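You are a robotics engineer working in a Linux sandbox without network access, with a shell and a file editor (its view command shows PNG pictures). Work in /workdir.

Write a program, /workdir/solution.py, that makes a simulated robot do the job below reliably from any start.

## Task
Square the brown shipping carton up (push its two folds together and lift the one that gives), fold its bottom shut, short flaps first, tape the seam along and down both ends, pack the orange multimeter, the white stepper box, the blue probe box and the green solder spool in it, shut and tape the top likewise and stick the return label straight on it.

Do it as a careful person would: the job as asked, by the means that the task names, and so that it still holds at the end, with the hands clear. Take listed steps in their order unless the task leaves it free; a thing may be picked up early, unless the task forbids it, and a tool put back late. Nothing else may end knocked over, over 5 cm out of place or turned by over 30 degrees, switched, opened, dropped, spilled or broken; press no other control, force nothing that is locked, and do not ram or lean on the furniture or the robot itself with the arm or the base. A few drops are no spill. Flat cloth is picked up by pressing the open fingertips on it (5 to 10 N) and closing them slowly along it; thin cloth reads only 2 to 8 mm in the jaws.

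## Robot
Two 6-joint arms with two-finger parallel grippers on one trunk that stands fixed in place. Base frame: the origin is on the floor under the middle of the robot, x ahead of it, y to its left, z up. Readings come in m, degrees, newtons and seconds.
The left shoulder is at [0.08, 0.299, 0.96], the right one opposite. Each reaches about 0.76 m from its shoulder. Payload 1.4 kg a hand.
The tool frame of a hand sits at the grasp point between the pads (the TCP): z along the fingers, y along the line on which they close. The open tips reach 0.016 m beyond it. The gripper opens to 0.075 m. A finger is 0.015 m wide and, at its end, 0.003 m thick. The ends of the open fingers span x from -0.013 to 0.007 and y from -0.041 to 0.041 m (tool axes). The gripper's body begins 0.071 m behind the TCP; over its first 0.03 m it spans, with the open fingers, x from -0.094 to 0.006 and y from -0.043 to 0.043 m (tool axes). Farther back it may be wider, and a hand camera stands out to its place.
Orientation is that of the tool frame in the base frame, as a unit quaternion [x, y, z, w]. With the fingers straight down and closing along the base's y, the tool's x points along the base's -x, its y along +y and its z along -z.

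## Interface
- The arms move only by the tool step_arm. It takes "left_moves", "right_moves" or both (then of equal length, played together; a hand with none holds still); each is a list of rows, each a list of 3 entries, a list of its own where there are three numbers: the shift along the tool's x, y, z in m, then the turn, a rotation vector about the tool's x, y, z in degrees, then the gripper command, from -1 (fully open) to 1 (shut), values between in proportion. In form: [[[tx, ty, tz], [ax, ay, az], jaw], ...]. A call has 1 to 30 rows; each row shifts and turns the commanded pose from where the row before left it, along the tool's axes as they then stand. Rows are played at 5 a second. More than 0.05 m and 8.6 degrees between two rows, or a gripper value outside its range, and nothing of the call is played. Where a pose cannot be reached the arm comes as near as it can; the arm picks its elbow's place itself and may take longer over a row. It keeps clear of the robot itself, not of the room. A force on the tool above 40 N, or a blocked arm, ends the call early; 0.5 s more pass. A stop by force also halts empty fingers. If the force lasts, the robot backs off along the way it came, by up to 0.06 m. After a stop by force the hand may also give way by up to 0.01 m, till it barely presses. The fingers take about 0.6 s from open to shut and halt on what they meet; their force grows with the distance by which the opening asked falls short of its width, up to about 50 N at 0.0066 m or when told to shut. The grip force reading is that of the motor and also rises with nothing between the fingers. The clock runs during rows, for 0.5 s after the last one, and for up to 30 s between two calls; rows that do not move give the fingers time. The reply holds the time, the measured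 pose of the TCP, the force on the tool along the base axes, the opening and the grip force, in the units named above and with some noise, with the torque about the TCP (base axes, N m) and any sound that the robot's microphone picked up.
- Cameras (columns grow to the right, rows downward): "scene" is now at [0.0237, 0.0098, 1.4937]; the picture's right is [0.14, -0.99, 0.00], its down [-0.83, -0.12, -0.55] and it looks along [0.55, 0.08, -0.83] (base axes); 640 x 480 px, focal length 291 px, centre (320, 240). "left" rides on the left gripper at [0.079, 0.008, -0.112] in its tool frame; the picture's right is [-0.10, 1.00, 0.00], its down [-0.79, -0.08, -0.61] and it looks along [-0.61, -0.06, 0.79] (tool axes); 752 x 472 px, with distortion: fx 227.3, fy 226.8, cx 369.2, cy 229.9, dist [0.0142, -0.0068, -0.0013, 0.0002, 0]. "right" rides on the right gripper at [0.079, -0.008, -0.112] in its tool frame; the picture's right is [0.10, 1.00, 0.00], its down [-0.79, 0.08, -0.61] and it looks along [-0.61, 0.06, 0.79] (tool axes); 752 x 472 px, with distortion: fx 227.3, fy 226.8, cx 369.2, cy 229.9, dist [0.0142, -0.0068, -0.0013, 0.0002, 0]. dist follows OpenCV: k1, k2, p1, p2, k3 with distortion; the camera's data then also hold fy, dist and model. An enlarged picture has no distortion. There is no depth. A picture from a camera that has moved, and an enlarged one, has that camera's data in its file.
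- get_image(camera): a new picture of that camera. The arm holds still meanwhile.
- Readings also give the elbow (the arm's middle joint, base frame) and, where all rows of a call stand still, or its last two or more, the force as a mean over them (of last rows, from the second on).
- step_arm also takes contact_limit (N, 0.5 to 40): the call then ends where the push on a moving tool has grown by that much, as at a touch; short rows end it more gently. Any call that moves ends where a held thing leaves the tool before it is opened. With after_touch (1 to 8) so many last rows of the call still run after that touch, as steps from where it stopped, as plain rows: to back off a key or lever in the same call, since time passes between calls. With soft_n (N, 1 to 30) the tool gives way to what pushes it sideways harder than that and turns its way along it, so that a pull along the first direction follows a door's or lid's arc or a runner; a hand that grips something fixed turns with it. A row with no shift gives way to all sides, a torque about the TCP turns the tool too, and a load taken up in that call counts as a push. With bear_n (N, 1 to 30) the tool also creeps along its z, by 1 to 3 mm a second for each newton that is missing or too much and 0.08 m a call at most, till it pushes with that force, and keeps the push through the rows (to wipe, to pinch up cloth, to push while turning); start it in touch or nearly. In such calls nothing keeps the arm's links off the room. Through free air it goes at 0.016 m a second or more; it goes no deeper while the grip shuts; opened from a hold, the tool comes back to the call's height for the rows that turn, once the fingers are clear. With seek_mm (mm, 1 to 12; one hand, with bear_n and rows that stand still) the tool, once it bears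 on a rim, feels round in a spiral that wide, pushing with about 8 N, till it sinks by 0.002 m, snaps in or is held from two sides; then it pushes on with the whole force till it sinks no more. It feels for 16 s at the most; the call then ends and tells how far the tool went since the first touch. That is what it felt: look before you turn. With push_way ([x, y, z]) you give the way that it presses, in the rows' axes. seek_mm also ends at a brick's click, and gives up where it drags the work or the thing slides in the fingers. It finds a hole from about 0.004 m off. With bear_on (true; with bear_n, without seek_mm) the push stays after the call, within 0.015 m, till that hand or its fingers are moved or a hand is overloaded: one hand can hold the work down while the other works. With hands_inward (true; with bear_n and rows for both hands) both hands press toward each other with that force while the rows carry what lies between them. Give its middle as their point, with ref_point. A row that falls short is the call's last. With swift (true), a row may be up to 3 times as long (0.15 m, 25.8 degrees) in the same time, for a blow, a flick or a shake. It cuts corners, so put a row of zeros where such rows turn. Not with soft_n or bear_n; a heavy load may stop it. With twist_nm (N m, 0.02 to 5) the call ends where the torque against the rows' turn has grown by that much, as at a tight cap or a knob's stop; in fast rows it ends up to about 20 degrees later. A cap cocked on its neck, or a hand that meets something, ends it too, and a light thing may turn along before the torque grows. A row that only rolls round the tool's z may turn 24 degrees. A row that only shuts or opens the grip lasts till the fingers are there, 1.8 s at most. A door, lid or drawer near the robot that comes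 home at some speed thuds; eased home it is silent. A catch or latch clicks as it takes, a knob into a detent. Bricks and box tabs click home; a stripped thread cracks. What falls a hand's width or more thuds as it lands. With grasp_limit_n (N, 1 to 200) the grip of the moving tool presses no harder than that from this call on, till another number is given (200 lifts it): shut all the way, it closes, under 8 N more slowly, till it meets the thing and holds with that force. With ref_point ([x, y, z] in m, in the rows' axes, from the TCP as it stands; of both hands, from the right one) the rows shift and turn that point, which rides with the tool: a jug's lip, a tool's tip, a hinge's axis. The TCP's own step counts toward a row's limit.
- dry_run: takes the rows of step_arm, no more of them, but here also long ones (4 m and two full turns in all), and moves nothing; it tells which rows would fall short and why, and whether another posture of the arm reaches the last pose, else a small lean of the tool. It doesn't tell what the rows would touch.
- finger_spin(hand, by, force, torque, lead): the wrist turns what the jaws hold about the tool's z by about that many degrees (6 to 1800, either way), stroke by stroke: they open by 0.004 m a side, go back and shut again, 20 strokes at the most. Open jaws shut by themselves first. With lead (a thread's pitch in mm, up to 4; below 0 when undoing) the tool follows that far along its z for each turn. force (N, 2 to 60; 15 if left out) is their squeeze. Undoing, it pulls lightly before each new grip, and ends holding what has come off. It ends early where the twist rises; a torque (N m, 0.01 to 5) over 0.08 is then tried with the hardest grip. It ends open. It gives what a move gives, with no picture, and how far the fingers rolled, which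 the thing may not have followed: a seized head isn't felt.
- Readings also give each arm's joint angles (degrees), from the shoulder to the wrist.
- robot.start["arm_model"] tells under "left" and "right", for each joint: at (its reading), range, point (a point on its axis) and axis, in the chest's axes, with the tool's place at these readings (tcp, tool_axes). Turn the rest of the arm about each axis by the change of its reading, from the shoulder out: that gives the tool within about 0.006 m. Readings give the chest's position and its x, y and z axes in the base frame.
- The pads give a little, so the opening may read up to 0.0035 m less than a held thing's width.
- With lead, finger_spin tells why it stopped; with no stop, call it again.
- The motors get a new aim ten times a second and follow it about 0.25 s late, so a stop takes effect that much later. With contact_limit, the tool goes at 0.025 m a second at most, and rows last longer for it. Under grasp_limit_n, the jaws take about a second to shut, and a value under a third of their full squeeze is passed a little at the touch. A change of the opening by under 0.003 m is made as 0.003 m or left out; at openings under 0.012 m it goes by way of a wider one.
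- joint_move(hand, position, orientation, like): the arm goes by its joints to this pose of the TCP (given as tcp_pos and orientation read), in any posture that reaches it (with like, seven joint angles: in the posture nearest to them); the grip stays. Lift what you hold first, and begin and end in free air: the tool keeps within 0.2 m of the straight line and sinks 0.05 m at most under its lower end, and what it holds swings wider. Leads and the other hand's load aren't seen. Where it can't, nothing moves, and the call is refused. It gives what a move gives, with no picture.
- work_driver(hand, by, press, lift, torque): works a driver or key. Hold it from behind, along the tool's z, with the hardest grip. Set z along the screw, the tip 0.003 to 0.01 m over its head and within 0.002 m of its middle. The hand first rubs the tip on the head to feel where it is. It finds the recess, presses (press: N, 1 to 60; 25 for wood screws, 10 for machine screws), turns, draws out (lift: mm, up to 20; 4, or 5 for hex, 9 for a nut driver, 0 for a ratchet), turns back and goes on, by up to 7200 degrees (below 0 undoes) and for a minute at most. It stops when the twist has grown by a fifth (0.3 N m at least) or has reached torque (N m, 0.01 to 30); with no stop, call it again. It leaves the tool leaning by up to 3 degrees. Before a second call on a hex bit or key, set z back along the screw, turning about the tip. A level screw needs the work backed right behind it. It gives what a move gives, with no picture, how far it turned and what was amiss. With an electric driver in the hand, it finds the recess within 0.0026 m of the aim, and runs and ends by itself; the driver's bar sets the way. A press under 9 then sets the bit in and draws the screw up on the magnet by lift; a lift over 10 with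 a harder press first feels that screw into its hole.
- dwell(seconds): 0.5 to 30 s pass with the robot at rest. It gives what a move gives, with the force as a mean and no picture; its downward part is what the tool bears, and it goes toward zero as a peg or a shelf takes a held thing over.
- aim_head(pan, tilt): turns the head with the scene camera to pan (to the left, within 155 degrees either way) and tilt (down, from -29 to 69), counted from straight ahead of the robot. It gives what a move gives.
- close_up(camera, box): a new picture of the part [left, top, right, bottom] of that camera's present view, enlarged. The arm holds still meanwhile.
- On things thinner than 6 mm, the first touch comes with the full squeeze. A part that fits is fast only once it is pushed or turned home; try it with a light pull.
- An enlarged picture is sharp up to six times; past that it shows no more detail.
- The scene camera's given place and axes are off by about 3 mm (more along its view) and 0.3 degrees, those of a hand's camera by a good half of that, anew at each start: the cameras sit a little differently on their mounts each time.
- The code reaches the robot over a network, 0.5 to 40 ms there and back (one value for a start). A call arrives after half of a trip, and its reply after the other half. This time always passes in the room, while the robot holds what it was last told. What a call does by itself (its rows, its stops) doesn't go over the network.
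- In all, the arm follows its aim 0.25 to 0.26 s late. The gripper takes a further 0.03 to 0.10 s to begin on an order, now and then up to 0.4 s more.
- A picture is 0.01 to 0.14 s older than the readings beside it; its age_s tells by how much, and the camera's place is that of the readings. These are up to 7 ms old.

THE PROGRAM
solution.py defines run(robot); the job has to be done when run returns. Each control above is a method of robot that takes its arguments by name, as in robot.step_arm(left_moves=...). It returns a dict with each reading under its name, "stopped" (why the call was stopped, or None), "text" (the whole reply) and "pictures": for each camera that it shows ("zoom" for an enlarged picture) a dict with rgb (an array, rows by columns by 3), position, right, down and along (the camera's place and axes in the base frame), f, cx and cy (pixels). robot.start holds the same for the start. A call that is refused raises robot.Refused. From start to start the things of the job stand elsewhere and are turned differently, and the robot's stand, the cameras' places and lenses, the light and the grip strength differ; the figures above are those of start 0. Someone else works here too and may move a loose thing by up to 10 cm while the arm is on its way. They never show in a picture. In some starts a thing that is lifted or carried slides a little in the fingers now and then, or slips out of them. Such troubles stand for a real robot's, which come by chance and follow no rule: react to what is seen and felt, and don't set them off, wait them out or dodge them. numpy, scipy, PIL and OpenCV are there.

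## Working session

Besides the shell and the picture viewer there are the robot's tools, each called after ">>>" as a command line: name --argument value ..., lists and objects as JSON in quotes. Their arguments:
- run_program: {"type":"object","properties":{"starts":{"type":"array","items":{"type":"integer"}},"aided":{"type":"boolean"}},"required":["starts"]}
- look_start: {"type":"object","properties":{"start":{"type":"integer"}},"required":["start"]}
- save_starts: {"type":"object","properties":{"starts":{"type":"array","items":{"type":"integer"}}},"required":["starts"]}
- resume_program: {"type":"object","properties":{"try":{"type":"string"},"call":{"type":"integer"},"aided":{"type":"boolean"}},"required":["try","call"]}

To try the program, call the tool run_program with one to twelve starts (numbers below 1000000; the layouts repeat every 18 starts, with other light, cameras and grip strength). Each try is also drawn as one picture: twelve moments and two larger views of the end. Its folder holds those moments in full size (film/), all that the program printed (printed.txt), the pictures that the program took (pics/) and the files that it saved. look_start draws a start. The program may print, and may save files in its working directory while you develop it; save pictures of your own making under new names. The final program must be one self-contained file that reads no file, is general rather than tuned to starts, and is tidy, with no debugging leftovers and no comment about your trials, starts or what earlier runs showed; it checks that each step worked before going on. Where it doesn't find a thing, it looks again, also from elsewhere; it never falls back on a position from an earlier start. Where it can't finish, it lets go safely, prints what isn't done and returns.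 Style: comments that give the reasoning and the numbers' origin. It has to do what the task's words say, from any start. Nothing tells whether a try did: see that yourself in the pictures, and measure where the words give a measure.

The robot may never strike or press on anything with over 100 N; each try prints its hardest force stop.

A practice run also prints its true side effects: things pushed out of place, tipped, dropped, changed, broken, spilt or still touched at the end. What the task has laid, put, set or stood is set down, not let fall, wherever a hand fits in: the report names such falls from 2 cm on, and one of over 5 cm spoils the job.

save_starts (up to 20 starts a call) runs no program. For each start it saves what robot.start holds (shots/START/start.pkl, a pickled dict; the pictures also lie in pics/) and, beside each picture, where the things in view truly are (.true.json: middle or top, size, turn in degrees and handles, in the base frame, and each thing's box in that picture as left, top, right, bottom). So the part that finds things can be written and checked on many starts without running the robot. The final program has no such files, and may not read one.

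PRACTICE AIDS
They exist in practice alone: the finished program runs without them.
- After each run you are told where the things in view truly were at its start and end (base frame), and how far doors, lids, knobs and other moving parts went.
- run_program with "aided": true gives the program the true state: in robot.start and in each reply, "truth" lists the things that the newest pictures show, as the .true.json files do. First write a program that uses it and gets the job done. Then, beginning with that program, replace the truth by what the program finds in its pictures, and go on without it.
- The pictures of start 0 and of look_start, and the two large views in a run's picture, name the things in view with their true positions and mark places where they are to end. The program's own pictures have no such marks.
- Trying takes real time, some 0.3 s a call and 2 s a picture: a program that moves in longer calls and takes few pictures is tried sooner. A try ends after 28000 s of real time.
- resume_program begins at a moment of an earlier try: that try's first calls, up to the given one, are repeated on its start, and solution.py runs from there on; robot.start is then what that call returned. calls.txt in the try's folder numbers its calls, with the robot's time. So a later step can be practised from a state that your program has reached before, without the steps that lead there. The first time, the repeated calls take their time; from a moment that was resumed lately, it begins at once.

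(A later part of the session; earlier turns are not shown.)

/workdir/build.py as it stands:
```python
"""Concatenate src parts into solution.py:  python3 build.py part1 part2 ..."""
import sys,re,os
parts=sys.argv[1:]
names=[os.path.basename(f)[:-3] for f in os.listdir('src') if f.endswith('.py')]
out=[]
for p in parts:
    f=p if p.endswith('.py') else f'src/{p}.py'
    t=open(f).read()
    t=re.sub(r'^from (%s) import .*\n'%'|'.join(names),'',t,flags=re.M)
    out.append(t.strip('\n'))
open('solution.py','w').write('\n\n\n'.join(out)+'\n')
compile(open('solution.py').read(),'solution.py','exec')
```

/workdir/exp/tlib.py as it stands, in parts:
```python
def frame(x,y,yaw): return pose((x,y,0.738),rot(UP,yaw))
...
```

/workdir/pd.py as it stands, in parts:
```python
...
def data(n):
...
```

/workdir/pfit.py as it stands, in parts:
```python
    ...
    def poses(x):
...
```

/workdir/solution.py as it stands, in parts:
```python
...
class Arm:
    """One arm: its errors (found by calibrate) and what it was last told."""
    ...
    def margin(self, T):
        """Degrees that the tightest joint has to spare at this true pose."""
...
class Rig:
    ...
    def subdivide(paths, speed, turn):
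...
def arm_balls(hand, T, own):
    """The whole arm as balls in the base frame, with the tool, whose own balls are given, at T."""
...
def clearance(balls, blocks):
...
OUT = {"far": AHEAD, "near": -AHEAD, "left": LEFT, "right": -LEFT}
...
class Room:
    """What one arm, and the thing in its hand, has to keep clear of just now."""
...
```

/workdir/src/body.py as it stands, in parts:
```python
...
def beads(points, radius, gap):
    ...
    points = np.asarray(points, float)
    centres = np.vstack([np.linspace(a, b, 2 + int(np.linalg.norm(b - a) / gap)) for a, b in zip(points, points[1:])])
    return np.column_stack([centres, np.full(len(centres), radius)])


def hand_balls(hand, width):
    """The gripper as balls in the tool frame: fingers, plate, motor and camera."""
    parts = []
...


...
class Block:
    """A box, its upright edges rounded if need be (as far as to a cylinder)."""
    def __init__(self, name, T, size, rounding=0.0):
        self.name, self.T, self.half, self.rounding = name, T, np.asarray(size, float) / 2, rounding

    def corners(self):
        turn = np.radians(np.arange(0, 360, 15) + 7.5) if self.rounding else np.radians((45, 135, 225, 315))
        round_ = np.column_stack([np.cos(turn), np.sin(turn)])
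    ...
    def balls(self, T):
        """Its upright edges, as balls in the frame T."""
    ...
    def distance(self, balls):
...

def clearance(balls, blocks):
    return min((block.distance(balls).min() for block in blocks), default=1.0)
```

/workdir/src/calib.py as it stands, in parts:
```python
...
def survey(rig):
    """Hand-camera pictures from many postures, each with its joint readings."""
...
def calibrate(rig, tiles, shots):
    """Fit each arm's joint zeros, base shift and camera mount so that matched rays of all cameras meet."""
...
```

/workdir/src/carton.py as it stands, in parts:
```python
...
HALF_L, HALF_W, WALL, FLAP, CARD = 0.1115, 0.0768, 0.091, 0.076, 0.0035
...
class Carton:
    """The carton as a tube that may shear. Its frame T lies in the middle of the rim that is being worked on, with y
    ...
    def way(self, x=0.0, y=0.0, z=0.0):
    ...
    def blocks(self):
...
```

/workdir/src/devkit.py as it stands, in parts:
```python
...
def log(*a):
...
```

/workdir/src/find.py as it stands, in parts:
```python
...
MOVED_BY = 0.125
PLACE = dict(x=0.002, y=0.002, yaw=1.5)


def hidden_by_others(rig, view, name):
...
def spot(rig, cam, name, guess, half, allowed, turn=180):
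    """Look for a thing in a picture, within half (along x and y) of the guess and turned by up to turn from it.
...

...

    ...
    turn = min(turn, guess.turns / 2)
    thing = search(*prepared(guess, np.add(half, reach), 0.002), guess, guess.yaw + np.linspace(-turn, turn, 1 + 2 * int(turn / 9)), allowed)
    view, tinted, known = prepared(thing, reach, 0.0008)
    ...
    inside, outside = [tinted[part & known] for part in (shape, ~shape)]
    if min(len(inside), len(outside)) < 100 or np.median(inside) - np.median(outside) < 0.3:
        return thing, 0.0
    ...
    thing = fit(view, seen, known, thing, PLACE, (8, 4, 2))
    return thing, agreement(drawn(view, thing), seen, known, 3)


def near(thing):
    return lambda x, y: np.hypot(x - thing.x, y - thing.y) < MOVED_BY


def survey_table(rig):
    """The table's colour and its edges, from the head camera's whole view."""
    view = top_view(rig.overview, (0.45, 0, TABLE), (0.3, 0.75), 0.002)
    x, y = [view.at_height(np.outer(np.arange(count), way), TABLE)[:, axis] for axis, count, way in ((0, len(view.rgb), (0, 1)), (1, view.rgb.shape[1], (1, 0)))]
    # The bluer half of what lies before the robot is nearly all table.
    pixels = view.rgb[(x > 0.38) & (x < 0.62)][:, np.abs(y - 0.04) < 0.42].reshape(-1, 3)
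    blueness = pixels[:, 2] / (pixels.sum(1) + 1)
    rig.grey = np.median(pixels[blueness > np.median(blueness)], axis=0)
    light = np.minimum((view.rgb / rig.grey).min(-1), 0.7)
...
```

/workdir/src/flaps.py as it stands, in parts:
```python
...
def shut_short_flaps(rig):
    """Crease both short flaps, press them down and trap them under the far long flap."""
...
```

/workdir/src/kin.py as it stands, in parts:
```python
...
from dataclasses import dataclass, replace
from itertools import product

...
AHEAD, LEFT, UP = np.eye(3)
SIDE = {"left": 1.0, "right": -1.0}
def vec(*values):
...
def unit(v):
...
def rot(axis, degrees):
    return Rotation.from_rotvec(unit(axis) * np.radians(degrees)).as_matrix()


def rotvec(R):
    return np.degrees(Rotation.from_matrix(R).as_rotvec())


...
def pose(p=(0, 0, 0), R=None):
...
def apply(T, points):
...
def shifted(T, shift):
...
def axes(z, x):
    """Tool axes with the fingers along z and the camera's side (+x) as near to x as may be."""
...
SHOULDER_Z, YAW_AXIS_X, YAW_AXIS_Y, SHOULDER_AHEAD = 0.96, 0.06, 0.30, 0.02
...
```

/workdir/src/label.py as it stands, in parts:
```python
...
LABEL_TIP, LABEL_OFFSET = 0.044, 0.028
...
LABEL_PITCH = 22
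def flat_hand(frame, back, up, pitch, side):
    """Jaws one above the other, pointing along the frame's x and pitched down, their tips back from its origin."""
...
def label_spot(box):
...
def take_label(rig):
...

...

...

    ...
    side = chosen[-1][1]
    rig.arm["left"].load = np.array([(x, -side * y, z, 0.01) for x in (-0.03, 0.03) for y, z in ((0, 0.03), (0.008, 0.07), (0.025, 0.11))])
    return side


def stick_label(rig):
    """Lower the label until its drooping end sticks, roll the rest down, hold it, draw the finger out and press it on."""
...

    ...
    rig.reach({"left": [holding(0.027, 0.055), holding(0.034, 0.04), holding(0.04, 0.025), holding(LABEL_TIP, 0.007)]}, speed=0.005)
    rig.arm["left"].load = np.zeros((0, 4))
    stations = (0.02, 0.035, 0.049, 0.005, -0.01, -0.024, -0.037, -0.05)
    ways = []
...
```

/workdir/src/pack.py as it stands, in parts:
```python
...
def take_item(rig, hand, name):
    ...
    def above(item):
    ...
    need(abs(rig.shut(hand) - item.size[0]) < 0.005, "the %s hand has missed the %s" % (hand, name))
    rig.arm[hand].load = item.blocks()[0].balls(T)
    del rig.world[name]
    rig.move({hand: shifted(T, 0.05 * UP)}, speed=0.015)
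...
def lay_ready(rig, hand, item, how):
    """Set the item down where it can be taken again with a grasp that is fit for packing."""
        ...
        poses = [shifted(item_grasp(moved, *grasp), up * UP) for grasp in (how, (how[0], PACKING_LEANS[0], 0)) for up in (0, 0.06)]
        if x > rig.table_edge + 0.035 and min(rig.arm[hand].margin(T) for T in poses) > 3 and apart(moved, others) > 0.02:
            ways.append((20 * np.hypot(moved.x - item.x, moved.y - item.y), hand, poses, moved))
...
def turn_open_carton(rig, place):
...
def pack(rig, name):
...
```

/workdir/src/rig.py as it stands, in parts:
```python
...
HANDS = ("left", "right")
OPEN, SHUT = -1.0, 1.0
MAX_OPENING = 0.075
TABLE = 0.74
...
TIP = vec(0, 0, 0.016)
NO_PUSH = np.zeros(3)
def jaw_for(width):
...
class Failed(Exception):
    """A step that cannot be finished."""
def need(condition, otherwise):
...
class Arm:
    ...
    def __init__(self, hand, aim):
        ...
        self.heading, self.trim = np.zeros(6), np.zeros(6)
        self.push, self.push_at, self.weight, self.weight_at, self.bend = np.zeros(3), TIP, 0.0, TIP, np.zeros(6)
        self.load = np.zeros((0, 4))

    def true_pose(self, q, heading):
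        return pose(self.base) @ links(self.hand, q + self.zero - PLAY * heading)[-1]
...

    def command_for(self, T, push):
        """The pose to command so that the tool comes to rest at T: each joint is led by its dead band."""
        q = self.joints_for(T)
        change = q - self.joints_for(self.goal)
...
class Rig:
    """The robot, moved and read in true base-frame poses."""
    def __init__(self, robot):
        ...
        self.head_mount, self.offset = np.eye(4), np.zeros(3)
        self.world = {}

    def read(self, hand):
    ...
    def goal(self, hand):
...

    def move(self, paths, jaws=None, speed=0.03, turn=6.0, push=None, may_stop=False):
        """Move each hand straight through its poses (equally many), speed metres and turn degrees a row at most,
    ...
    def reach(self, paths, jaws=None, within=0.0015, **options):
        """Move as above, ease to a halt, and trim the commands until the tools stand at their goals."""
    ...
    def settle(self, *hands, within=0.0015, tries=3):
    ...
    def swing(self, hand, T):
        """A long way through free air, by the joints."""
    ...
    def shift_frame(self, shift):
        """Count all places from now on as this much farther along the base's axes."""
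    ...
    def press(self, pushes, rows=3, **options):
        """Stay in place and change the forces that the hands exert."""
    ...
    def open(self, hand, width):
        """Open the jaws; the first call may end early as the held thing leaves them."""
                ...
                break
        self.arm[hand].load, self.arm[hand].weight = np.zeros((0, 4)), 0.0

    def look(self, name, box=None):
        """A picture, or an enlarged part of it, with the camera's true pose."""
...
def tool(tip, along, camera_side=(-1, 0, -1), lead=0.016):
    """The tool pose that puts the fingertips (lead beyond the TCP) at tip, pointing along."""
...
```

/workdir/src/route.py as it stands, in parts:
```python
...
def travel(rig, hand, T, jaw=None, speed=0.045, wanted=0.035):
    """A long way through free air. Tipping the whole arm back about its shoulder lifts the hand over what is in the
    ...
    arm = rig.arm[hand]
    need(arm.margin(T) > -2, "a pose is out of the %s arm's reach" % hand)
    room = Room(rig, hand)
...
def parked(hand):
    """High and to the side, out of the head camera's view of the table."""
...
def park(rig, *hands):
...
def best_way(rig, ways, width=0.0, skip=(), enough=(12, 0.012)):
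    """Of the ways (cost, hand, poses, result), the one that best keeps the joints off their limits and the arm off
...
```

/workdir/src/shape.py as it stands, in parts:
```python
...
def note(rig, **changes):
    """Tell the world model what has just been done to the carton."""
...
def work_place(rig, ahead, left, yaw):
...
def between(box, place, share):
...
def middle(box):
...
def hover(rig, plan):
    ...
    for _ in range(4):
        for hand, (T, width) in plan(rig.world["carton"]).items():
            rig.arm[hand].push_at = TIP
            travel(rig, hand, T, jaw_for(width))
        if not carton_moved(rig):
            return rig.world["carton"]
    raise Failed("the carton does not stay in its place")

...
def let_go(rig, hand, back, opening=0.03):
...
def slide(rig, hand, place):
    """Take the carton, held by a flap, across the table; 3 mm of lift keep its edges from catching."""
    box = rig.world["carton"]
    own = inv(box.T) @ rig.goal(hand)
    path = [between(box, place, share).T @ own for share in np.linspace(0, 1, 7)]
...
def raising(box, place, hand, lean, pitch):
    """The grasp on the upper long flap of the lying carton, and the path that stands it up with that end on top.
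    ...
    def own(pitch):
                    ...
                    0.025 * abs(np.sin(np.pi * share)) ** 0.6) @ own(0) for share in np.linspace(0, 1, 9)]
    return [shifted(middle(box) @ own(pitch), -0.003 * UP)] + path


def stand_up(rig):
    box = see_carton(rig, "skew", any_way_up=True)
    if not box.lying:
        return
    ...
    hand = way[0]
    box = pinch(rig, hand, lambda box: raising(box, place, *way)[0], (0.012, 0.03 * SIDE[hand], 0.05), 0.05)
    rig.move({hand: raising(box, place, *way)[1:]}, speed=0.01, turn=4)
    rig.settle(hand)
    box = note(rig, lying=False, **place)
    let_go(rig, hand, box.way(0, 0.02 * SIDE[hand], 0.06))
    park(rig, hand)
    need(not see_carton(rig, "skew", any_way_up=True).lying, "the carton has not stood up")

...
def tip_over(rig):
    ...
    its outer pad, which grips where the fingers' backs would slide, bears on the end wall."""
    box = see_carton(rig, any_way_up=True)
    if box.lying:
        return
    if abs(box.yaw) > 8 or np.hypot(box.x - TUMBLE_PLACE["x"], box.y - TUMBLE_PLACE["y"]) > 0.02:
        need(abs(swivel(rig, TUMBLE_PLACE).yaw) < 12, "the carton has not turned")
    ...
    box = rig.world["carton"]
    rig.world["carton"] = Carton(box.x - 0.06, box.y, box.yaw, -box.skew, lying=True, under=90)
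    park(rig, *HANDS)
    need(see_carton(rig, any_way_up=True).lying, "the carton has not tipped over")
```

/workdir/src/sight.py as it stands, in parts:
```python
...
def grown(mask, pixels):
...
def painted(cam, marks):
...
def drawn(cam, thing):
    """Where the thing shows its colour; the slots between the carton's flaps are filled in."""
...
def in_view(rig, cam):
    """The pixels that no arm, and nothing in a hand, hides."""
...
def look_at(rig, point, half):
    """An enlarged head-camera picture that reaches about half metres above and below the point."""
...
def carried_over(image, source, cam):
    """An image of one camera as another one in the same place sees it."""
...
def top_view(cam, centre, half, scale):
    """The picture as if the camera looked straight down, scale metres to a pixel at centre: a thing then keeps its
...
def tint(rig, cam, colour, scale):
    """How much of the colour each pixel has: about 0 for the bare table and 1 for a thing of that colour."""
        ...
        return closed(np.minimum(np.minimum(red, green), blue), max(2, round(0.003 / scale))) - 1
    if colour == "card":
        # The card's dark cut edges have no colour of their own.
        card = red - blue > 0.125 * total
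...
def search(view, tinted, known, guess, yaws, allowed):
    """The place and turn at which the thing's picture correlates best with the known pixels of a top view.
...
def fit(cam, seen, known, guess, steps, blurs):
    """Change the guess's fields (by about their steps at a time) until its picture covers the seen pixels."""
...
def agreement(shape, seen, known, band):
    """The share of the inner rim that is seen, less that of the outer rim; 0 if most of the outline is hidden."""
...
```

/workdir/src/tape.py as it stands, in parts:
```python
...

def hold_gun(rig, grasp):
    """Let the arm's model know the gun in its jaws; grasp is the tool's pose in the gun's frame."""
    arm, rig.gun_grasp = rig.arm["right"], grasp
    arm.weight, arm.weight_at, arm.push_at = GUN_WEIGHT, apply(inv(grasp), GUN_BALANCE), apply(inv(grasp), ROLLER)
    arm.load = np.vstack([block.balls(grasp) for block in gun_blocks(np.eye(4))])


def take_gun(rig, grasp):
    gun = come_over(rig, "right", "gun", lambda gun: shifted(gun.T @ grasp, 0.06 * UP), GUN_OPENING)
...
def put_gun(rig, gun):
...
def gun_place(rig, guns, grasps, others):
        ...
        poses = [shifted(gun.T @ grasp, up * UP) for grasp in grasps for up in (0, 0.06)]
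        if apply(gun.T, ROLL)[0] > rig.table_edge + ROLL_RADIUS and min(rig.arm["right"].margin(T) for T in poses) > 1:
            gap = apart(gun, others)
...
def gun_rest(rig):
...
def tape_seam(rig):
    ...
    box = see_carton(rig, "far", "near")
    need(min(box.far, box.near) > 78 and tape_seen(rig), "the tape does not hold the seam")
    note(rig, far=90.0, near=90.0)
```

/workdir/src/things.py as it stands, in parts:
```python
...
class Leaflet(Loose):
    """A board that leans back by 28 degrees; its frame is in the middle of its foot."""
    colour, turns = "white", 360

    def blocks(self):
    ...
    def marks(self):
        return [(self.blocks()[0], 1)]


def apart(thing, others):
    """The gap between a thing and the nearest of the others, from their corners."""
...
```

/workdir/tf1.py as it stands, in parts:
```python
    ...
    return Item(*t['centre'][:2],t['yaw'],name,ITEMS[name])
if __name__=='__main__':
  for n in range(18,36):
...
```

```bash
cd /workdir && python3 - <<'E'
t=open('src/find.py').read()
t=t.replace("np.median(inside) - np.median(outside) < 0.3:","np.median(inside) - np.median(outside) < 0.2:")
t=t.replace('''def near(thing):
    return lambda x, y: np.hypot(x - thing.x, y - thing.y) < MOVED_BY

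''','''def near(thing):
    return lambda x, y: np.hypot(x - thing.x, y - thing.y) < MOVED_BY


def on_table(rig, x, y, margin=0.0):
    return (x > rig.table_edge + margin) & (x < 0.8) & (y > rig.table_sides[0] + margin) & (y < rig.table_sides[1] - margin)


def same_place(a, b, within=0.012):
    return np.hypot(a.x - b.x, a.y - b.y) < within and abs(a.yaw - b.yaw) < 6

''')
t+='''    # The benches hold other work, up to 0.075 m high and from 0.03 m beyond the table.
    benches = [Block("bench", pose((0.7, edge + side * 0.23, TABLE)), (0.8, 0.4, 0.15)) for side, edge in zip((-1, 1), rig.table_sides)]
    rig.world.update(table=Fixed(Block("table", pose((0.7, 0, TABLE - 0.05)), (0.9, 3.0, 0.1))), benches=Fixed(*benches),
                     trunk=Fixed(Block("trunk", pose((-0.04, 0, 0.48)), (0.34, 0.42, 0.96))))


def see_again(rig, name, cam=None):
    """Look for a thing round where it was. Tells whether it is there."""
    guess = rig.world[name]
    cam = cam or look_at(rig, guess.T[:3, 3], 0.26 if name == "gun" else 0.18)
    thing, agrees = spot(rig, cam, name, guess, MOVED_BY, near(guess), 45 if name in ("gun", "feeder") else 180)
    if agrees > GOOD_MATCH:
        rig.world[name] = thing
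    return agrees > GOOD_MATCH


def views_of_table(rig):
    """Pictures of the whole table, each with the point that it looks at: from the head, then from the hands."""
    for y in (0.36, -0.34, 0.02):
        yield vec(0.5, y, TABLE), look_at(rig, vec(0.48, y, TABLE), 0.28)
    for hand, y in product(HANDS, (0.36, 0.12)):
        if rig.arm[hand].held is None:
            travel(rig, hand, pose((0.36, SIDE[hand] * y, 1.05), axes((0.9, 0, -1), UP)), OPEN)
            yield vec(0.5, SIDE[hand] * y, TABLE), rig.look(hand)
            park(rig, hand)


def find_anywhere(rig, name, guess, allowed, turn=180):
    best = (GOOD_MATCH, None)
    for count, (centre, cam) in enumerate(views_of_table(rig)):
        thing, agrees = spot(rig, cam, name, replace(guess, x=centre[0], y=centre[1]), 0.27, allowed, turn)
        best = max(best, (agrees, thing), key=lambda pair: pair[0])
        if best[1] and count >= 2:
            park(rig, *HANDS)
            rig.world[name] = best[1]
            return best[1]
    raise Failed("the %s is not to be seen" % name)


def find(rig, name):
    """A loose thing's place from the head camera: where it was last, or else anywhere on the table."""
    if name not in rig.world or not see_again(rig, name):
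        park(rig, *HANDS)
        rig.world.pop(name, None)
        guess = Item(0, 0, 0, name, ITEMS[name]) if name in ITEMS else {"gun": Gun, "feeder": Feeder}[name](0, 0, 0)
        find_anywhere(rig, name, guess, lambda x, y: on_table(rig, x, y, -0.02))
    return rig.world[name]


def look_round(rig):
    """Bring the places of the loose things up to date, as far as they are in view."""
    for side in (1, -1):
        names = [name for name in (*ITEMS, "gun", "feeder") if name in rig.world and side * rig.world[name].y > 0]
        if names:
            cam = look_at(rig, vec(0.48, side * 0.35, TABLE), 0.28)
            for name in names:
                see_again(rig, name, cam)


def come_over(rig, hand, name, above, width):
    """Bring the open hand to the pose above(thing) and look again from there, since the thing may have been moved."""
    rig.arm[hand].push_at, unseen = TIP, None
    for _ in range(4):
        thing = rig.world[name]
        travel(rig, hand, above(thing), jaw_for(width))
        rig.settle(hand)
        # The hand's camera sees the label at too flat an angle to measure it well.
        if name == "feeder" and see_again(rig, name) or see_again(rig, name, rig.look(hand)):
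            if same_place(thing, rig.world[name]):
                return rig.world[name]
        elif unseen and same_place(thing, unseen):
            return thing
        else:
            unseen = thing
            park(rig, hand)
            find(rig, name)
    raise Failed("the %s does not stay in its place" % name)


def carton_picture(rig, half):
    """A picture round the carton, its card pixels, and those pixels that can tell anything about it."""
    box = rig.world["carton"]
    cam = look_at(rig, box.T[:3, 3] - box.way(z=WALL / 2), half)
    alike = [(block, 1) for name in ("gun", "multimeter") if name in rig.world for block in rig.world[name].blocks()]
    known = in_view(rig, cam) & ~grown(painted(cam, alike), 6) & (carried_over(rig.drawings, rig.overview, cam) < 0.3)
    return cam, tint(rig, cam, "card", None) > 0, known


def fit_carton(picture, guess, loose=(), widely=False):
    cam, seen, known = picture
    if widely:
        view = top_view(cam, guess.T[:3, 3], 0.36, 0.0025)
        guess = search(view, carried_over(seen, cam, view), carried_over(known, cam, view) > 0.99, guess, guess.yaw + np.arange(-30, 31, 10), near(guess))
    box = fit(cam, seen, known, guess, dict(x=0.002, y=0.002, yaw=1.0) | dict.fromkeys(loose, 2.0), (16, 8, 4, 2))
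    return agreement(drawn(cam, box), seen, known, 5), box


def see_carton(rig, *loose, otherwise=None):
    """Measure the carton's place and the named other fields; it may be lying as otherwise says instead."""
    guesses = [rig.world["carton"]] + [otherwise] * bool(otherwise)
    for widely, enough in ((False, 0.8), (True, 0.7), (True, 0.55)):
        picture = carton_picture(rig, 0.3 if widely else 0.19)
        agrees, box = max((fit_carton(picture, guess, loose, wide) for guess in guesses for wide in {False, widely}), key=lambda pair: pair[0])
        if agrees > enough:
            rig.world["carton"] = fit_carton(carton_picture_at(rig, box), box, loose)[1] if widely else box
            return rig.world["carton"]
        if widely:
            park(rig, *[hand for hand in HANDS if rig.is_free(hand)])
    raise Failed("the carton is not to be seen as it should be")


def carton_moved(rig):
    """With hands hovering over it, only a clearly better fit elsewhere counts."""
    box = rig.world["carton"]
    picture = cam, seen, known = carton_picture(rig, 0.26)
    agrees = agreement(drawn(cam, box), seen, known, 5)
    if agrees > 0.65:
        return False
    better, moved = fit_carton(picture, box, widely=True)
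    if better < max(0.65, agrees + 0.2) or same_place(box, moved, 0.008):
        return False
    rig.world["carton"] = moved
    return True
'''
t=t.replace('''def carton_picture(rig, half):''','''def carton_picture(rig, box, half):''').replace('''    box = rig.world["carton"]
    cam = look_at(rig, box.T[:3, 3] - box.way(z=WALL / 2), half)''','''    cam = look_at(rig, box.T[:3, 3] - box.way(z=WALL / 2), half)''')
t=t.replace("carton_picture(rig, 0.3 if widely else 0.19)","carton_picture(rig, guesses[0], 0.3 if widely else 0.19)").replace("carton_picture_at(rig, box)","carton_picture(rig, box, 0.19)").replace("carton_picture(rig, 0.26)","carton_picture(rig, box, 0.26)")
t=t.replace('PLACE = dict(x=0.002, y=0.002, yaw=1.5)','PLACE = dict(x=0.002, y=0.002, yaw=1.5)\n# An outline that is rightly fitted agrees to 0.7 or more, a wrong one to 0.3 or less.\nGOOD_MATCH = 0.55')
open('src/find.py','w').write(t)

t=open('src/rig.py').read()
t=t.replace('''        self.load = np.zeros((0, 4))

''','''        self.empty()

    def empty(self):
        self.held, self.grasp, self.load, self.weight = None, None, np.zeros((0, 4)), 0.0

    def hold(self, name, blocks, grasp):
        """Note a carried thing: its blocks, and the tool's pose, both in the thing's own frame."""
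        self.held, self.grasp, self.load = name, grasp, np.vstack([block.balls(grasp) for block in blocks])

''')
t=t.replace("self.push, self.push_at, self.weight, self.weight_at, self.bend = np.zeros(3), TIP, 0.0, TIP, np.zeros(6)","self.push, self.push_at, self.weight_at, self.bend = NO_PUSH, TIP, TIP, np.zeros(6)")
t=t.replace("        self.arm[hand].load, self.arm[hand].weight = np.zeros((0, 4)), 0.0\n","        self.arm[hand].empty()\n")
t=t.replace('''    def move(self, paths,''','''    def is_free(self, hand):
        """It neither pinches nor presses anything."""
        arm = self.arm[hand]
        return not arm.push.any() and (arm.held or arm.jaw < SHUT or self.width(hand) < 0.001)

    def move(self, paths,''')
open('src/rig.py','w').write(t)

t=open('src/shape.py').read()
t=t.replace('''        for hand, (T, width) in plan(rig.world["carton"]).items():
            rig.arm[hand].push_at = TIP
            travel(rig, hand, T, jaw_for(width))
        if not carton_moved(rig):
            return rig.world["carton"]
''','''        poses = plan(rig.world["carton"])
        for hand, (T, width) in poses.items():
            rig.arm[hand].push_at = TIP
            travel(rig, hand, T, jaw_for(width))
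        if not carton_moved(rig):
            return rig.world["carton"]
        park(rig, *poses)
        see_carton(rig)
''')
t=t.replace('''def stand_up(rig):
    box = see_carton(rig, "skew", any_way_up=True)
''','''def stand_up(rig):
    box = see_carton(rig, "skew", otherwise=replace(rig.world["carton"], lying=False))
''')
t=t.replace('''    box = note(rig, lying=False, **place)
    let_go(rig, hand, box.way(0, 0.02 * SIDE[hand], 0.06))
    park(rig, hand)
    need(not see_carton(rig, "skew", any_way_up=True).lying,''','''    let_go(rig, hand, note(rig, lying=False, **place).way(0, 0.02 * SIDE[hand], 0.06))
    park(rig, hand)
    need(not see_carton(rig, "skew", otherwise=replace(box, **place)).lying,''')
t=t.replace('''    box = see_carton(rig, any_way_up=True)
    if box.lying:
        return
''','''    def tipped(box):
        return Carton(box.x - 0.06, box.y, box.yaw, -box.skew, lying=True, under=90)

    box = rig.world["carton"]
    if box.lying or (box := see_carton(rig, otherwise=tipped(box))).lying:
        return
''')
t=t.replace('''    rig.world["carton"] = Carton(box.x - 0.06, box.y, box.yaw, -box.skew, lying=True, under=90)
    park(rig, *HANDS)
    need(see_carton(rig, any_way_up=True).lying,''','''    rig.world["carton"] = tipped(box)
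    park(rig, *HANDS)
    need(see_carton(rig, otherwise=box).lying,''')
open('src/shape.py','w').write(t)

t=open('src/tape.py').read()
t=t.replace('''    arm, rig.gun_grasp = rig.arm["right"], grasp
''','''    arm = rig.arm["right"]
    arm.hold("gun", gun_blocks(np.eye(4)), grasp)
''').replace('''    arm.load = np.vstack([block.balls(grasp) for block in gun_blocks(np.eye(4))])
''','').replace('rig.gun_grasp','rig.arm["right"].grasp')
t=t.replace('''    hold_gun(rig, grasp)
    del rig.world["gun"]
''','''    hold_gun(rig, grasp)
    rig.gun_home = rig.gun_home or gun
    del rig.world["gun"]
''')
t=t.replace('if apply(gun.T, ROLL)[0] > rig.table_edge + ROLL_RADIUS and','if on_table(rig, *apply(gun.T, ROLL)[:2], 0.9 * ROLL_RADIUS) and')
t=t.replace('''def take_gun(''','''def see_held_gun(rig):
    """The grasp as it is now."""
    need(abs(rig.width("right") - HANDLE_WIDTH) < 0.004, "the tape gun has slipped out")
    return rig.arm["right"].grasp


def take_gun(''')
t=t.replace(' and tape_seen(rig)','')
open('src/tape.py','w').write(t)

t=open('src/pack.py').read()
t=t.replace("    rig.arm[hand].load = item.blocks()[0].balls(T)\n","    rig.arm[hand].hold(name, item.blocks(), T)\n    rig.carried = item, how\n")
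t=t.replace("if x > rig.table_edge + 0.035 and","if on_table(rig, moved.x, moved.y, 0.04) and")
open('src/pack.py','w').write(t)

t=open('src/label.py').read()
t=t.replace('''    rig.arm["left"].load = np.array([(x, -side * y, z, 0.01) for x in (-0.03, 0.03) for y, z in ((0, 0.03), (0.008, 0.07), (0.025, 0.11))])
''','''    rig.arm["left"].hold("label", [Block("label", pose((0.004, 0, -0.03), rot(LEFT, 35)), (0.1, LABEL_WIDTH, 0.01))], flat_hand(np.eye(4), LABEL_TIP, 0, LABEL_PITCH, side))
''').replace('''    rig.arm["left"].load = np.zeros((0, 4))
''','''    rig.arm["left"].empty()
''')
t=t.replace('''def stick_label(rig):''','''def see_held_label(rig, frame):
    return np.eye(4)


def label_turn(rig):
    box = rig.world["carton"]
    label = Feeder(*label_spot(box)[:2, 3], box.yaw - 90)
    label.height = WALL + CARD
    return 0.0


def stick_label(rig):''')
open('src/label.py','w').write(t)
E
cat > src/main.py <<'E'
from label import *


def touch_table(rig):
    """The cameras leave the heights a few millimetres off: each hand feels for the table near the carton."""
    heights = {}
    for hand in HANDS:
        def finger(x, y, z):
            return tool((x, y, TABLE + z), (0.2, 0, -1))

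        places = [(x, SIDE[hand] * y) for x, y in product(np.arange(0.3, 0.6, 0.025), np.arange(0, 0.45, 0.025)) if on_table(rig, x, SIDE[hand] * y, 0.02)]
        place = best_way(rig, [(30 * np.hypot(x - 0.45, y), hand, [finger(x, y, 0)], (x, y)) for x, y in places], skip=("table",), enough=(12, 0.02))
        need(place, "the %s hand finds no bare table" % hand)
        travel(rig, hand, finger(*place, 0.05), SHUT)
        rig.reach({hand: finger(*place, 0.012)})
        rig.move({hand: [finger(*place, -0.008)] * 2}, speed=0.003, push={hand: -3 * UP})
        heights[hand] = apply(rig.at(hand), TIP)[2] - TABLE
        rig.move({hand: finger(*place, 0.05)}, push={hand: NO_PUSH})
        park(rig, hand)
    mean = np.mean(list(heights.values()))
    rig.shift_frame(-mean * UP)
    for hand, height in heights.items():
        rig.arm[hand].base = rig.arm[hand].base + (mean - height) * UP


def get_bearings(rig):
    for hand in HANDS:
        rig.swing(hand, parked(hand))
    rig.reply = rig.robot.aim_head(pan=0, tilt=52)
    rig.overview = rig.look("scene")
    tiles = [look_at(rig, point, 0.29) for point in ((0.62, 0.36, 0.78), (0.62, 0.05, 0.8), (0.62, -0.3, 0.78))]
    need(calibrate(rig, tiles, survey(rig))[0] < 1, "the cameras and the arms do not agree")
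    find_all(rig)


def find_all(rig):
    rig.overview = rig.look("scene")
    survey_table(rig)
    leaflet = find_anywhere(rig, "leaflet", Leaflet(0, 0, 0), lambda x, y: on_table(rig, x, y, 0.25), 15)
    # Its drawings have the carton's colour.
    rig.drawings = grown((tint(rig, rig.overview, "card", None) > 0) & drawn(rig.overview, leaflet), 1)
    find_anywhere(rig, "carton", Carton(0, 0, 0, -88, lying=True), lambda x, y: on_table(rig, x, y, 0.03), 45)
    for name in ("gun", "feeder", *ITEMS):
        find(rig, name)
    # The carton is worked on as near as lets it stand wholly on the table, and a little to the right for the gun's sake.
    rig.place = np.clip(rig.table_edge + 0.145, 0.42, 0.5), -0.03


def clear_hands(rig):
    """After a mishap: let go of the carton, set down what is carried, and take both hands away."""
    for hand in HANDS:
        arm = rig.arm[hand]
        if arm.held in ("gun", *ITEMS) and rig.width(hand) < 0.01:
            arm.empty()
        if not np.allclose(rig.goal(hand), parked(hand), atol=0.01):
            rig.press({hand: NO_PUSH}, may_stop=True)
            if arm.jaw == SHUT and not arm.held and rig.width(hand) > 0.001:
                rig.open(hand, min(MAX_OPENING, rig.width(hand) + 0.02))
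            rig.move({hand: shifted(rig.goal(hand), 0.05 * UP - 0.03 * rig.goal(hand)[:3, 2])}, speed=0.012, may_stop=True)
    for hand in sorted(HANDS, key=lambda hand: bool(rig.arm[hand].held)):
        if rig.arm[hand].held == "gun":
            put_gun(rig, gun_rest(rig))
        elif rig.arm[hand].held in ITEMS:
            lay_ready(rig, hand, *rig.carried)
        park(rig, hand)


def shut_top_short_flaps(rig):
    if rig.world["carton"].left < 45:
        turn_open_carton(rig, work_place(rig, -0.015, 0.03, 0.0))
    shut_short_flaps(rig)


def job():
    def shutting(end):
        return [("crease the %s's long flaps" % end, shut_long_flaps), ("tape the " + end, tape_seam)]

    return [("feel for the table", touch_table), ("square the carton up", square_up), ("stand it up, bottom on top", stand_up),
            ("lay the tape gun ready", lay_gun_ready), ("fold the bottom's short flaps", shut_short_flaps), *shutting("bottom"),
            ("tip the carton over", tip_over), ("stand it on its bottom", stand_up),
            *[("pack the " + name, partial(pack, name=name)) for name in ITEMS],
            ("fold the top's short flaps", shut_top_short_flaps), *shutting("top"),
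            ("stick the label on", stick_label), ("put the tape gun back", put_gun_back)]


def attempt(rig, step, tries=3):
    """Every step starts from what it sees, so after a mishap it can simply be begun again."""
    for left in reversed(range(tries)):
        try:
            look_round(rig)
            return step(rig)
        except Failed as mishap:
            print("mishap:", mishap)
            clear_hands(rig)
            if not left:
                raise


def run(robot):
    rig, steps = Rig(robot), job()
    try:
        get_bearings(rig)
        while steps:
            attempt(rig, steps[0][1])
            del steps[0]
        print("done")
    except (Failed, robot.Refused) as reason:
        print("stopped because %s; not done: %s" % (reason, "; ".join(name for name, _ in steps)))
E
sed -i 's/^from itertools import product/from functools import partial\nfrom itertools import product/' src/kin.py
sed -i 's/^        self.world = {}/        self.world, self.gun_home = {}, None/' src/rig.py
cat > b.sh <<'E'
#!/bin/bash
cd /workdir; python3 build.py kin rig body carton things route calib sight find shape flaps tape pack label main "$@"
E
cat > tf2.py <<'E'
from tf1 import *
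import main
for n in range(18,36):
    D=data(n);g=Still(D);survey_table(g);t0=time.time();o=str(n)
    for c in D['tiles'][1:2]:
        th,a=spot(g,c,'leaflet',Leaflet(0.5,0.02,0),0.27,lambda x,y:on_table(g,x,y,0.25),15);t=true(D['truth'],'leaflet')
        o+=f' le {a:.2f} '+(f'{1000*(th.x-t.x):.0f},{1000*(th.y-t.y):.0f},{th.yaw-t.yaw:.0f}' if t else f'{th.x:.3f} {th.y:.3f} {th.yaw:.1f}')
        th,a=spot(g,c,'carton',Carton(0.5,0.02,0,-88,lying=True),0.27,lambda x,y:on_table(g,x,y,0.03),45);f=D['truth']['brown shipping carton']
        t=vec(*f['centre'])+rot(UP,f['yaw']+90)@vec(0,-0.0768,0)
        o+=f' ca {a:.2f} {1000*(th.x-t[0]):.0f},{1000*(th.y-t[1]):.0f},{th.yaw-f["yaw"]-90:.1f}'
    print(o,f'{time.time()-t0:.0f}s')
E
python3 tf2.py
```

```text
18 le 0.00 -114,8,0 ca 0.76 -3,7,0.3 1s
19 le 0.05 197,-111,-10 ca 0.72 -2,3,0.2 1s
20 le 0.00 -117,-1,0 ca 0.45 -11,1,0.2 1s
21 le 0.91 -3,2,0 ca 0.61 -9,4,-0.1 2s
22 le 0.04 0.580 0.055 36.2 ca 0.64 -9,-0,-0.1 2s
23 le 0.09 -134,-18,21 ca 0.78 -10,-1,0.5 1s
24 le 0.08 -63,-46,28 ca 0.66 -9,0,0.4 1s
25 le 0.00 -111,4,0 ca 0.68 -4,5,0.6 1s
26 le 0.00 -97,56,-17 ca 0.64 -3,4,0.5 1s
27 le 0.09 -55,-49,30 ca 0.53 -4,2,-0.0 2s
28 le 0.98 0.712 0.008 -0.1 ca 0.74 -6,1,0.7 1s
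29 le 0.14 -144,-2,15 ca 0.65 -7,4,0.7 2s
30 le 0.08 -153,-25,22 ca 0.74 -4,-4,0.7 2s
31 le 0.88 0.698 0.099 -0.3 ca 0.51 -13,1,0.4 2s
32 le 0.95 0.700 -0.103 0.6 ca 0.51 -9,-4,0.5 1s
33 le 0.55 0.690 0.048 0.9 ca 0.51 -12,1,0.0 1s
34 le 0.00 -119,-31,-1 ca 0.79 -9,-2,0.7 1s
35 le 0.00 -92,4,0 ca 0.96 2,6,0.5 1s
```

```bash
cd /workdir && python3 - <<'E'
t=open('src/things.py').read()
t=t.replace('''    colour, turns = "white", 360
''','''    colour, turns = "foot", 360
''').replace('''        return [(self.blocks()[0], 1)]


def apart''','''        return [(patch(self.T, 0, 0.012, 0.42), 1)]


def apart''')
open('src/things.py','w').write(t)
t=open('src/sight.py').read()
t=t.replace('''    if colour == "card":
''','''    if colour == "foot":
        # The leaflet may stand in shade, but it always is about half again as light as the table just before it.
        rows = round(0.006 / scale)
        return np.clip(2.5 * np.log(np.roll(blue + 0.05, rows, 0) / np.roll(blue + 0.05, -rows, 0)), 0, 1)
    if colour == "card":
''')
open('src/sight.py','w').write(t)
t=open('src/find.py').read()
t=t.replace("agreement(drawn(view, thing), seen, known, 3)",'agreement(drawn(view, thing), seen, known, 6 if name == "carton" else 3)')
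open('src/find.py','w').write(t)
t=open('src/main.py').read()
t=t.replace('& drawn(rig.overview, leaflet), 1)','& painted(rig.overview, [(leaflet.blocks()[0], 1)]), 1)')
open('src/main.py','w').write(t)
E
python3 tf2.py
```

```text
18 le 0.98 0,7,0 ca 0.92 -3,7,0.3 1s
19 le 0.93 1,-5,-0 ca 0.94 -2,3,0.2 1s
20 le 0.99 -10,-1,-0 ca 0.86 -11,1,0.2 1s
21 le 0.82 -4,4,0 ca 0.92 -9,4,-0.1 1s
22 le 0.98 0.663 0.112 -1.4 ca 0.88 -9,-0,-0.1 1s
23 le 0.98 -8,-2,0 ca 0.97 -10,-1,0.5 1s
24 le 0.98 -6,-1,0 ca 0.95 -9,0,0.4 1s
25 le 0.97 -2,4,0 ca 0.97 -4,5,0.6 1s
26 le 0.97 -0,4,0 ca 0.95 -3,4,0.5 1s
27 le 0.20 12,-127,2 ca 0.91 -4,2,-0.0 1s
28 le 0.98 0.711 0.007 -0.1 ca 0.94 -6,1,0.7 1s
29 le 0.22 -5,-129,4 ca 0.93 -7,4,0.7 1s
30 le 0.38 5,124,2 ca 0.97 -4,-4,0.7 1s
31 le 0.98 0.697 0.100 -0.2 ca 0.89 -13,1,0.4 1s
32 le 0.98 0.700 -0.104 0.5 ca 0.92 -9,-4,0.5 1s
33 le 0.99 0.690 0.050 0.3 ca 0.85 -12,1,0.0 1s
34 le 0.98 -7,-2,-0 ca 0.99 -9,-2,0.7 1s
35 le 0.97 5,8,-0 ca 1.00 2,6,0.5 1s
```

```bash
cd /workdir && sed -i 's/np.linspace(-turn, turn, 1 + 2 \* int(turn \/ 9))/np.unique(np.linspace(-turn, turn, 1 + 2 * max(6, int(turn \/ 9))))/' src/find.py && python3 tf2.py | awk '$3<0.8' ; cat > fake.py <<'E'
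"""dry run of the whole job on true layouts: python3 fake.py [starts]"""
import sys,time,traceback
from tf1 import true,Still,data,NAMES,np
exec(open('/workdir/solution_dry.py').read(),G:={'__name__':'dry'})
globals().update({k:v for k,v in G.items() if not k.startswith('__')})
import tf1
def conv(t):
    k=type(t).__name__;return G[k](**t.__dict__)
class Fake(Rig):
    def __init__(s):
        s.arm={h:Arm(h,parked(h)) for h in HANDS};s.world={};s.gun_home=None;s.w=dict.fromkeys(HANDS,0.075);s.notes={};s.step='';s.offset=np.zeros(3)
    def at(s,h): return s.goal(h)
    def width(s,h): return s.w[h]
    def miss(s,h): return np.zeros(3)
    def settle(s,*a,**k): pass
    def rec(s,key,v,lim):
        if v<lim:
            f=[x.name for x in traceback.extract_stack() if x.filename=='<string>' and x.name not in('reach','press','open','attempt','<lambda>')]
            k=(s.step,'/'.join(f[-2:]),key);s.notes[k]=min(v,s.notes.get(k,99))
    def move(s,paths,jaws=None,speed=0.03,turn=6.0,push=None,may_stop=False):
        paths={h:[p] if np.ndim(p)==2 else list(p) for h,p in paths.items()}
        for h,j in (jaws or {}).items():
            if j!=s.arm[h].jaw: s.arm[h].jaw=j;s.w[h]=(1-j)*0.0375
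        fine,_=s.subdivide({h:[s.goal(h)]+paths[h] for h in paths},0.03,10)
        for i in range(len(next(iter(fine.values())))):
            for h in fine: s.arm[h].goal=fine[h][i]
            for h in fine:
                T=fine[h][i];s.rec(h[0]+' margin',s.arm[h].margin(T),3)
                r=Room(s,h);b=arm_balls(h,T,r.own)
                s.rec(h[0]+' arm',1000*(cdist(b[:,:3],r.second[:,:3])-b[:,3:]-r.second[:,3]).min(),4)
                for name,th in s.world.items():
                    if name not in('carton','table',getattr(s,'target',None)): s.rec(h[0]+' '+name,1000*clearance(b,th.blocks()),3)
        for h in paths:
            if push and h in push: s.arm[h].push=np.reshape(push[h],(-1,3))[-1].astype(float)
        return True
    def shut(s,h):
        s.arm[h].jaw=SHUT;t=getattr(s,'target',None);s.w[h]=ITEMS[t][0] if t in ITEMS else 0.022 if t=='gun' else 0.0 if t=='feeder' else 0.0025;return s.w[h]
def see_carton(rig,*loose,otherwise=None):
    box=rig.world['carton'];rig.target=None
    for name,th in rig.world.items():
        if name not in('carton','table'): rig.rec('carton-'+name,1000*apart(box,[th]),4)
    rig.rec('carton edge',1000*(box.x-rig.table_edge),70)
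    return box
def come_over(rig,hand,name,above,width):
    rig.target=None;th=rig.world[name];travel(rig,hand,above(th),jaw_for(width));rig.target=name;return th
_slide=G['slide']
def slide(rig,hand,place):
    box=rig.world['carton']
    for sh in (0.25,0.5,0.75):
        for name,th in rig.world.items():
            if name not in('carton','table'): rig.rec('slide-'+name,1000*apart(between(box,place,sh),[th]),4)
    return _slide(rig,hand,place)
G.update(see_carton=see_carton,carton_moved=lambda rig:False,find=lambda rig,n:rig.world[n],come_over=come_over,slide=slide,look_round=lambda rig:None,
         see_held_label=lambda rig,*a:np.eye(4),see_held_gun=lambda rig:rig.arm['right'].grasp,label_turn=lambda rig:0.0,tape_seen=lambda rig:True,print=lambda *a:None,in_carton=lambda *a:True)
def setup(n):
    D=data(n);st=Still(D);tf1.survey_table(st);g=Fake();T=D['truth']
    g.overview=G['Camera'].__new__(G['Camera']);g.overview.__dict__.update(D['overview'].__dict__);survey_table(g)
    g.table_edge=round(g.table_edge/0.05)*0.05-0.004
    for name in NAMES:
        t=true(T,name)
        if t is None: t=tf1.spot(st,D['tiles'][1],'leaflet',tf1.Leaflet(0.5,0.02,0),0.27,lambda x,y:tf1.on_table(st,x,y,0.25),15)[0]
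        if name=='gun': t.x+=0.004;t.y+=0.003
        t.x-=0.004;g.world[name]=conv(t)
    f=T['brown shipping carton'];c=vec(*f['centre'])+rot(UP,f['yaw']+90)@vec(0,-0.0768,0)
    g.world['carton']=Carton(c[0]-0.004,c[1],f['yaw']+90,-88,lying=True);choose_place(g);return g
def dry(n,only=None):
    g=setup(n);t0=time.time();out=[]
    for name,step in job():
        g.step=name
        try: step(g)
        except Failed as e:
            out.append(f'  FAILED {name}: {e}');break
    by={}
    for (a,b,c),v in g.notes.items(): by.setdefault(a,[]).append(f'{b}:{c}={v:.0f}')
    return f'{n} edge {g.table_edge:.2f} {time.time()-t0:.0f}s\n'+'\n'.join([f'  {a}: '+', '.join(v) for a,v in by.items()]+out)
if __name__=='__main__':
    from multiprocessing import Pool
    for o in Pool(2).imap(dry,[int(a) for a in sys.argv[1:]] or range(18,36)): print(o,flush=True)
E
python3 - <<'E'
t=open('/workdir/src/main.py').read()
t=t.replace('''    # The carton is worked on as near as lets it stand wholly on the table, and a little to the right for the gun's sake.
    rig.place = np.clip(rig.table_edge + 0.145, 0.42, 0.5), -0.03
''','''    choose_place(rig)


def choose_place(rig):
    # The carton is worked on as near as lets it stand wholly on the table, and a little to the right for the gun's sake.
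    rig.place = np.clip(rig.table_edge + 0.145, 0.42, 0.5), -0.03
''')
open('/workdir/src/main.py','w').write(t)
t=open('/workdir/build.py').read()
t=t.replace("open('solution.py','w').write('\\n\\n\\n'.join(out)+'\\n')","f=os.environ.get('OUT','solution.py');open(f,'w').write('\\n\\n\\n'.join(out)+'\\n')").replace("compile(open('solution.py').read()","compile(open(f).read()")
open('/workdir/build.py','w').write(t)
E
cat > dry.sh <<'E'
#!/bin/bash
cd /workdir; OUT=solution_dry.py ./b.sh && OMP_NUM_THREADS=1 OPENBLAS_NUM_THREADS=1 python3 fake.py "$@"
E
chmod +x dry.sh; timeout 550 ./dry.sh 18 2>&1 | tail -30
```

```text
18 edge 0.30 56s
  stand it up, bottom on top: hover/travel:r trunk=-30, stand_up/pinch:r trunk=-19, stand_up/let_go:r margin=-22, park/travel:r margin=-9
  crease the bottom's long flaps: shut_long_flaps/slide:r margin=2, shut_long_flaps/push_flap:r margin=2, shut_long_flaps/let_go:r margin=-17, hover/travel:r margin=-15
  FAILED tip the carton over: a pose is out of the right arm's reach
```

```bash
cd /workdir && python3 - <<'E'
t=open('src/kin.py').read()
t=t.replace('''    return Rotation.from_rotvec(unit(axis) * np.radians(degrees)).as_matrix()
''','''    return cv2.Rodrigues(unit(axis) * np.radians(degrees))[0]
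''').replace('''    return np.degrees(Rotation.from_matrix(R).as_rotvec())
''','''    return np.degrees(Rotation.from_matrix(R).as_rotvec())
''')
open('src/kin.py','w').write(t)
t=open('src/rig.py').read()
t=t.replace('''    def command_for(self, T, push):
        """The pose to command so that the tool comes to rest at T: each joint is led by its dead band."""
''','''    def eased(self, T):
        """The pose itself if it is in reach, or else pitched about the fingertips by as little as will do."""
        if self.margin(T) > 0:
            return T
        tip = apply(T, TIP)
        across = np.cross(UP, tip - vec(YAW_AXIS_X, SIDE[self.hand] * YAW_AXIS_Y, 0))
        pitched = (pose(tip, rot(across, angle)) @ pose(-tip) @ T for angle in sorted(range(-40, 41), key=abs))
        return next((P for P in pitched if self.margin(P) > 0), T)

    def command_for(self, T, push):
        """The pose to command so that the tool comes to rest at T: each joint is led by its dead band."""
        T = self.eased(T)
''')
open('src/rig.py','w').write(t)
t=open('src/route.py').read()
t=t.replace('''    need(arm.margin(T) > -2,''','''    T = arm.eased(T)
    need(arm.margin(T) > -2,''')
open('src/route.py','w').write(t)
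t=open('src/body.py').read()
t=t.replace('''def hand_balls(''','''@cache
def hand_balls(''')
t=t.replace('''    centres = np.vstack([np.linspace(a, b, 2 + int(np.linalg.norm(b - a) / gap)) for a, b in zip(points, points[1:])])
''','''    centres = np.vstack([np.linspace(a, b, 2 + int(np.linalg.norm(b - a) / gap)) for a, b in zip(points, points[1:])])
''')
t=t.replace('''def clearance(balls, blocks):
    return min((block.distance(balls).min() for block in blocks), default=1.0)''','''def clearance(balls, blocks, far=0.06):
    """The least gap between the balls and the blocks; gaps beyond far all count as that."""
    low, high = (balls[:, :3] - balls[:, 3:]).min(0) - far, (balls[:, :3] + balls[:, 3:]).max(0) + far
    return min([far] + [block.distance(balls).min() for block in blocks if (block.high > low).all() and (block.low < high).all()])''')
t=t.replace('''np.asarray(size, float) / 2, rounding
''','''np.asarray(size, float) / 2, rounding
        reach = np.abs(T[:3, :3]) @ self.half
        self.low, self.high = T[:3, 3] - reach, T[:3, 3] + reach
''')
open('src/body.py','w').write(t)
t=open('src/kin.py').read()
t=t.replace("from functools import partial","from functools import cache, partial")
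open('src/kin.py','w').write(t)
t=open('src/shape.py').read()
t=t.replace('''    return [shifted(middle(box) @ own(pitch), -0.003 * UP)] + path
''','''    grasp = shifted(middle(box) @ own(pitch), -0.003 * UP)
    return [shifted(grasp, box.way(0.012, 0.03 * SIDE[hand], 0.04)), grasp] + path
''').replace("raising(box, place, *way)[0], (0.012, 0.03 * SIDE[hand], 0.05), 0.05)","raising(box, place, *way)[1], (0.012, 0.03 * SIDE[hand], 0.04), 0.05)").replace("raising(box, place, *way)[1:]}","raising(box, place, *way)[2:]}")
open('src/shape.py','w').write(t)
t=open('fake.py').read()
t=t.replace("for h in fine: s.arm[h].goal=fine[h][i]","for h in fine: s.arm[h].goal=s.arm[h].eased(fine[h][i])").replace("T=fine[h][i];s.rec(h[0]+' margin',s.arm[h].margin(T),3)","s.rec(h[0]+' margin',s.arm[h].margin(fine[h][i]),3) if not any(x.name in('travel','let_go','lift_off') for x in traceback.extract_stack()) else 0;T=s.goal(h)")
open('fake.py','w').write(t)
E
OUT=solution_dry.py ./b.sh; python3 - <<'E' 2>&1 | head -40
import cProfile,pstats,fake
p=cProfile.Profile();p.enable();print(fake.dry(18));p.disable()
pstats.Stats(p).sort_stats('cumtime').print_stats(22)
E
```

```text
18 edge 0.30 59s
  crease the bottom's long flaps: shut_long_flaps/slide:r margin=2, shut_long_flaps/push_flap:r margin=2
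  tip the carton over: tip_over/clasp:r margin=-25, tip_over/clasp:l margin=-21
  FAILED stand it on its bottom: no hand can raise the carton where it lies
         54867529 function calls (54843323 primitive calls) in 59.004 seconds

   Ordered by: cumulative time
   List reduced from 522 to 22 due to restriction <22>

   ncalls  tottime  percall  cumtime  percall filename:lineno(function)
        1    0.001    0.001   59.004   59.004 /workdir/fake.py:66(dry)
        2    0.002    0.001   29.282   14.641 <string>:1655(gun_rest)
        2    0.198    0.099   29.279   14.639 <string>:1643(gun_place)
     1729    0.043    0.000   27.976    0.016 <string>:654(apart)
       39    0.078    0.002   23.447    0.601 <string>:696(travel)
        1    0.001    0.001   21.666   21.666 <string>:1716(tape_seam)
    11131    1.008    0.000   18.349    0.002 <string>:527(blocks)
        1    0.000    0.000   14.886   14.886 <string>:1665(lay_gun_ready)
    11662    0.904    0.000   13.642    0.001 <string>:681(gap)
   134540    1.016    0.000   13.604    0.000 <string>:517(flap)
   853311    1.961    0.000   11.943    0.000 <string>:23(rot)
       13    0.001    0.000    9.885    0.760 <string>:1230(hover)
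      175    0.278    0.002    9.379    0.054 /workdir/fake.py:20(move)
    32119    1.098    0.000    9.054    0.000 <string>:477(clearance)
     3458    0.117    0.000    8.755    0.003 <string>:656(corners)
    15599    0.157    0.000    8.327    0.001 <string>:442(arm_balls)
   129619    0.347    0.000    8.235    0.000 <string>:466(balls)
    37193    0.639    0.000    7.947    0.000 <string>:74(links)
        1    0.001    0.001    7.052    7.052 <string>:1994(touch_table)
   259238    3.439    0.000    5.989    0.000 <string>:460(corners)
```

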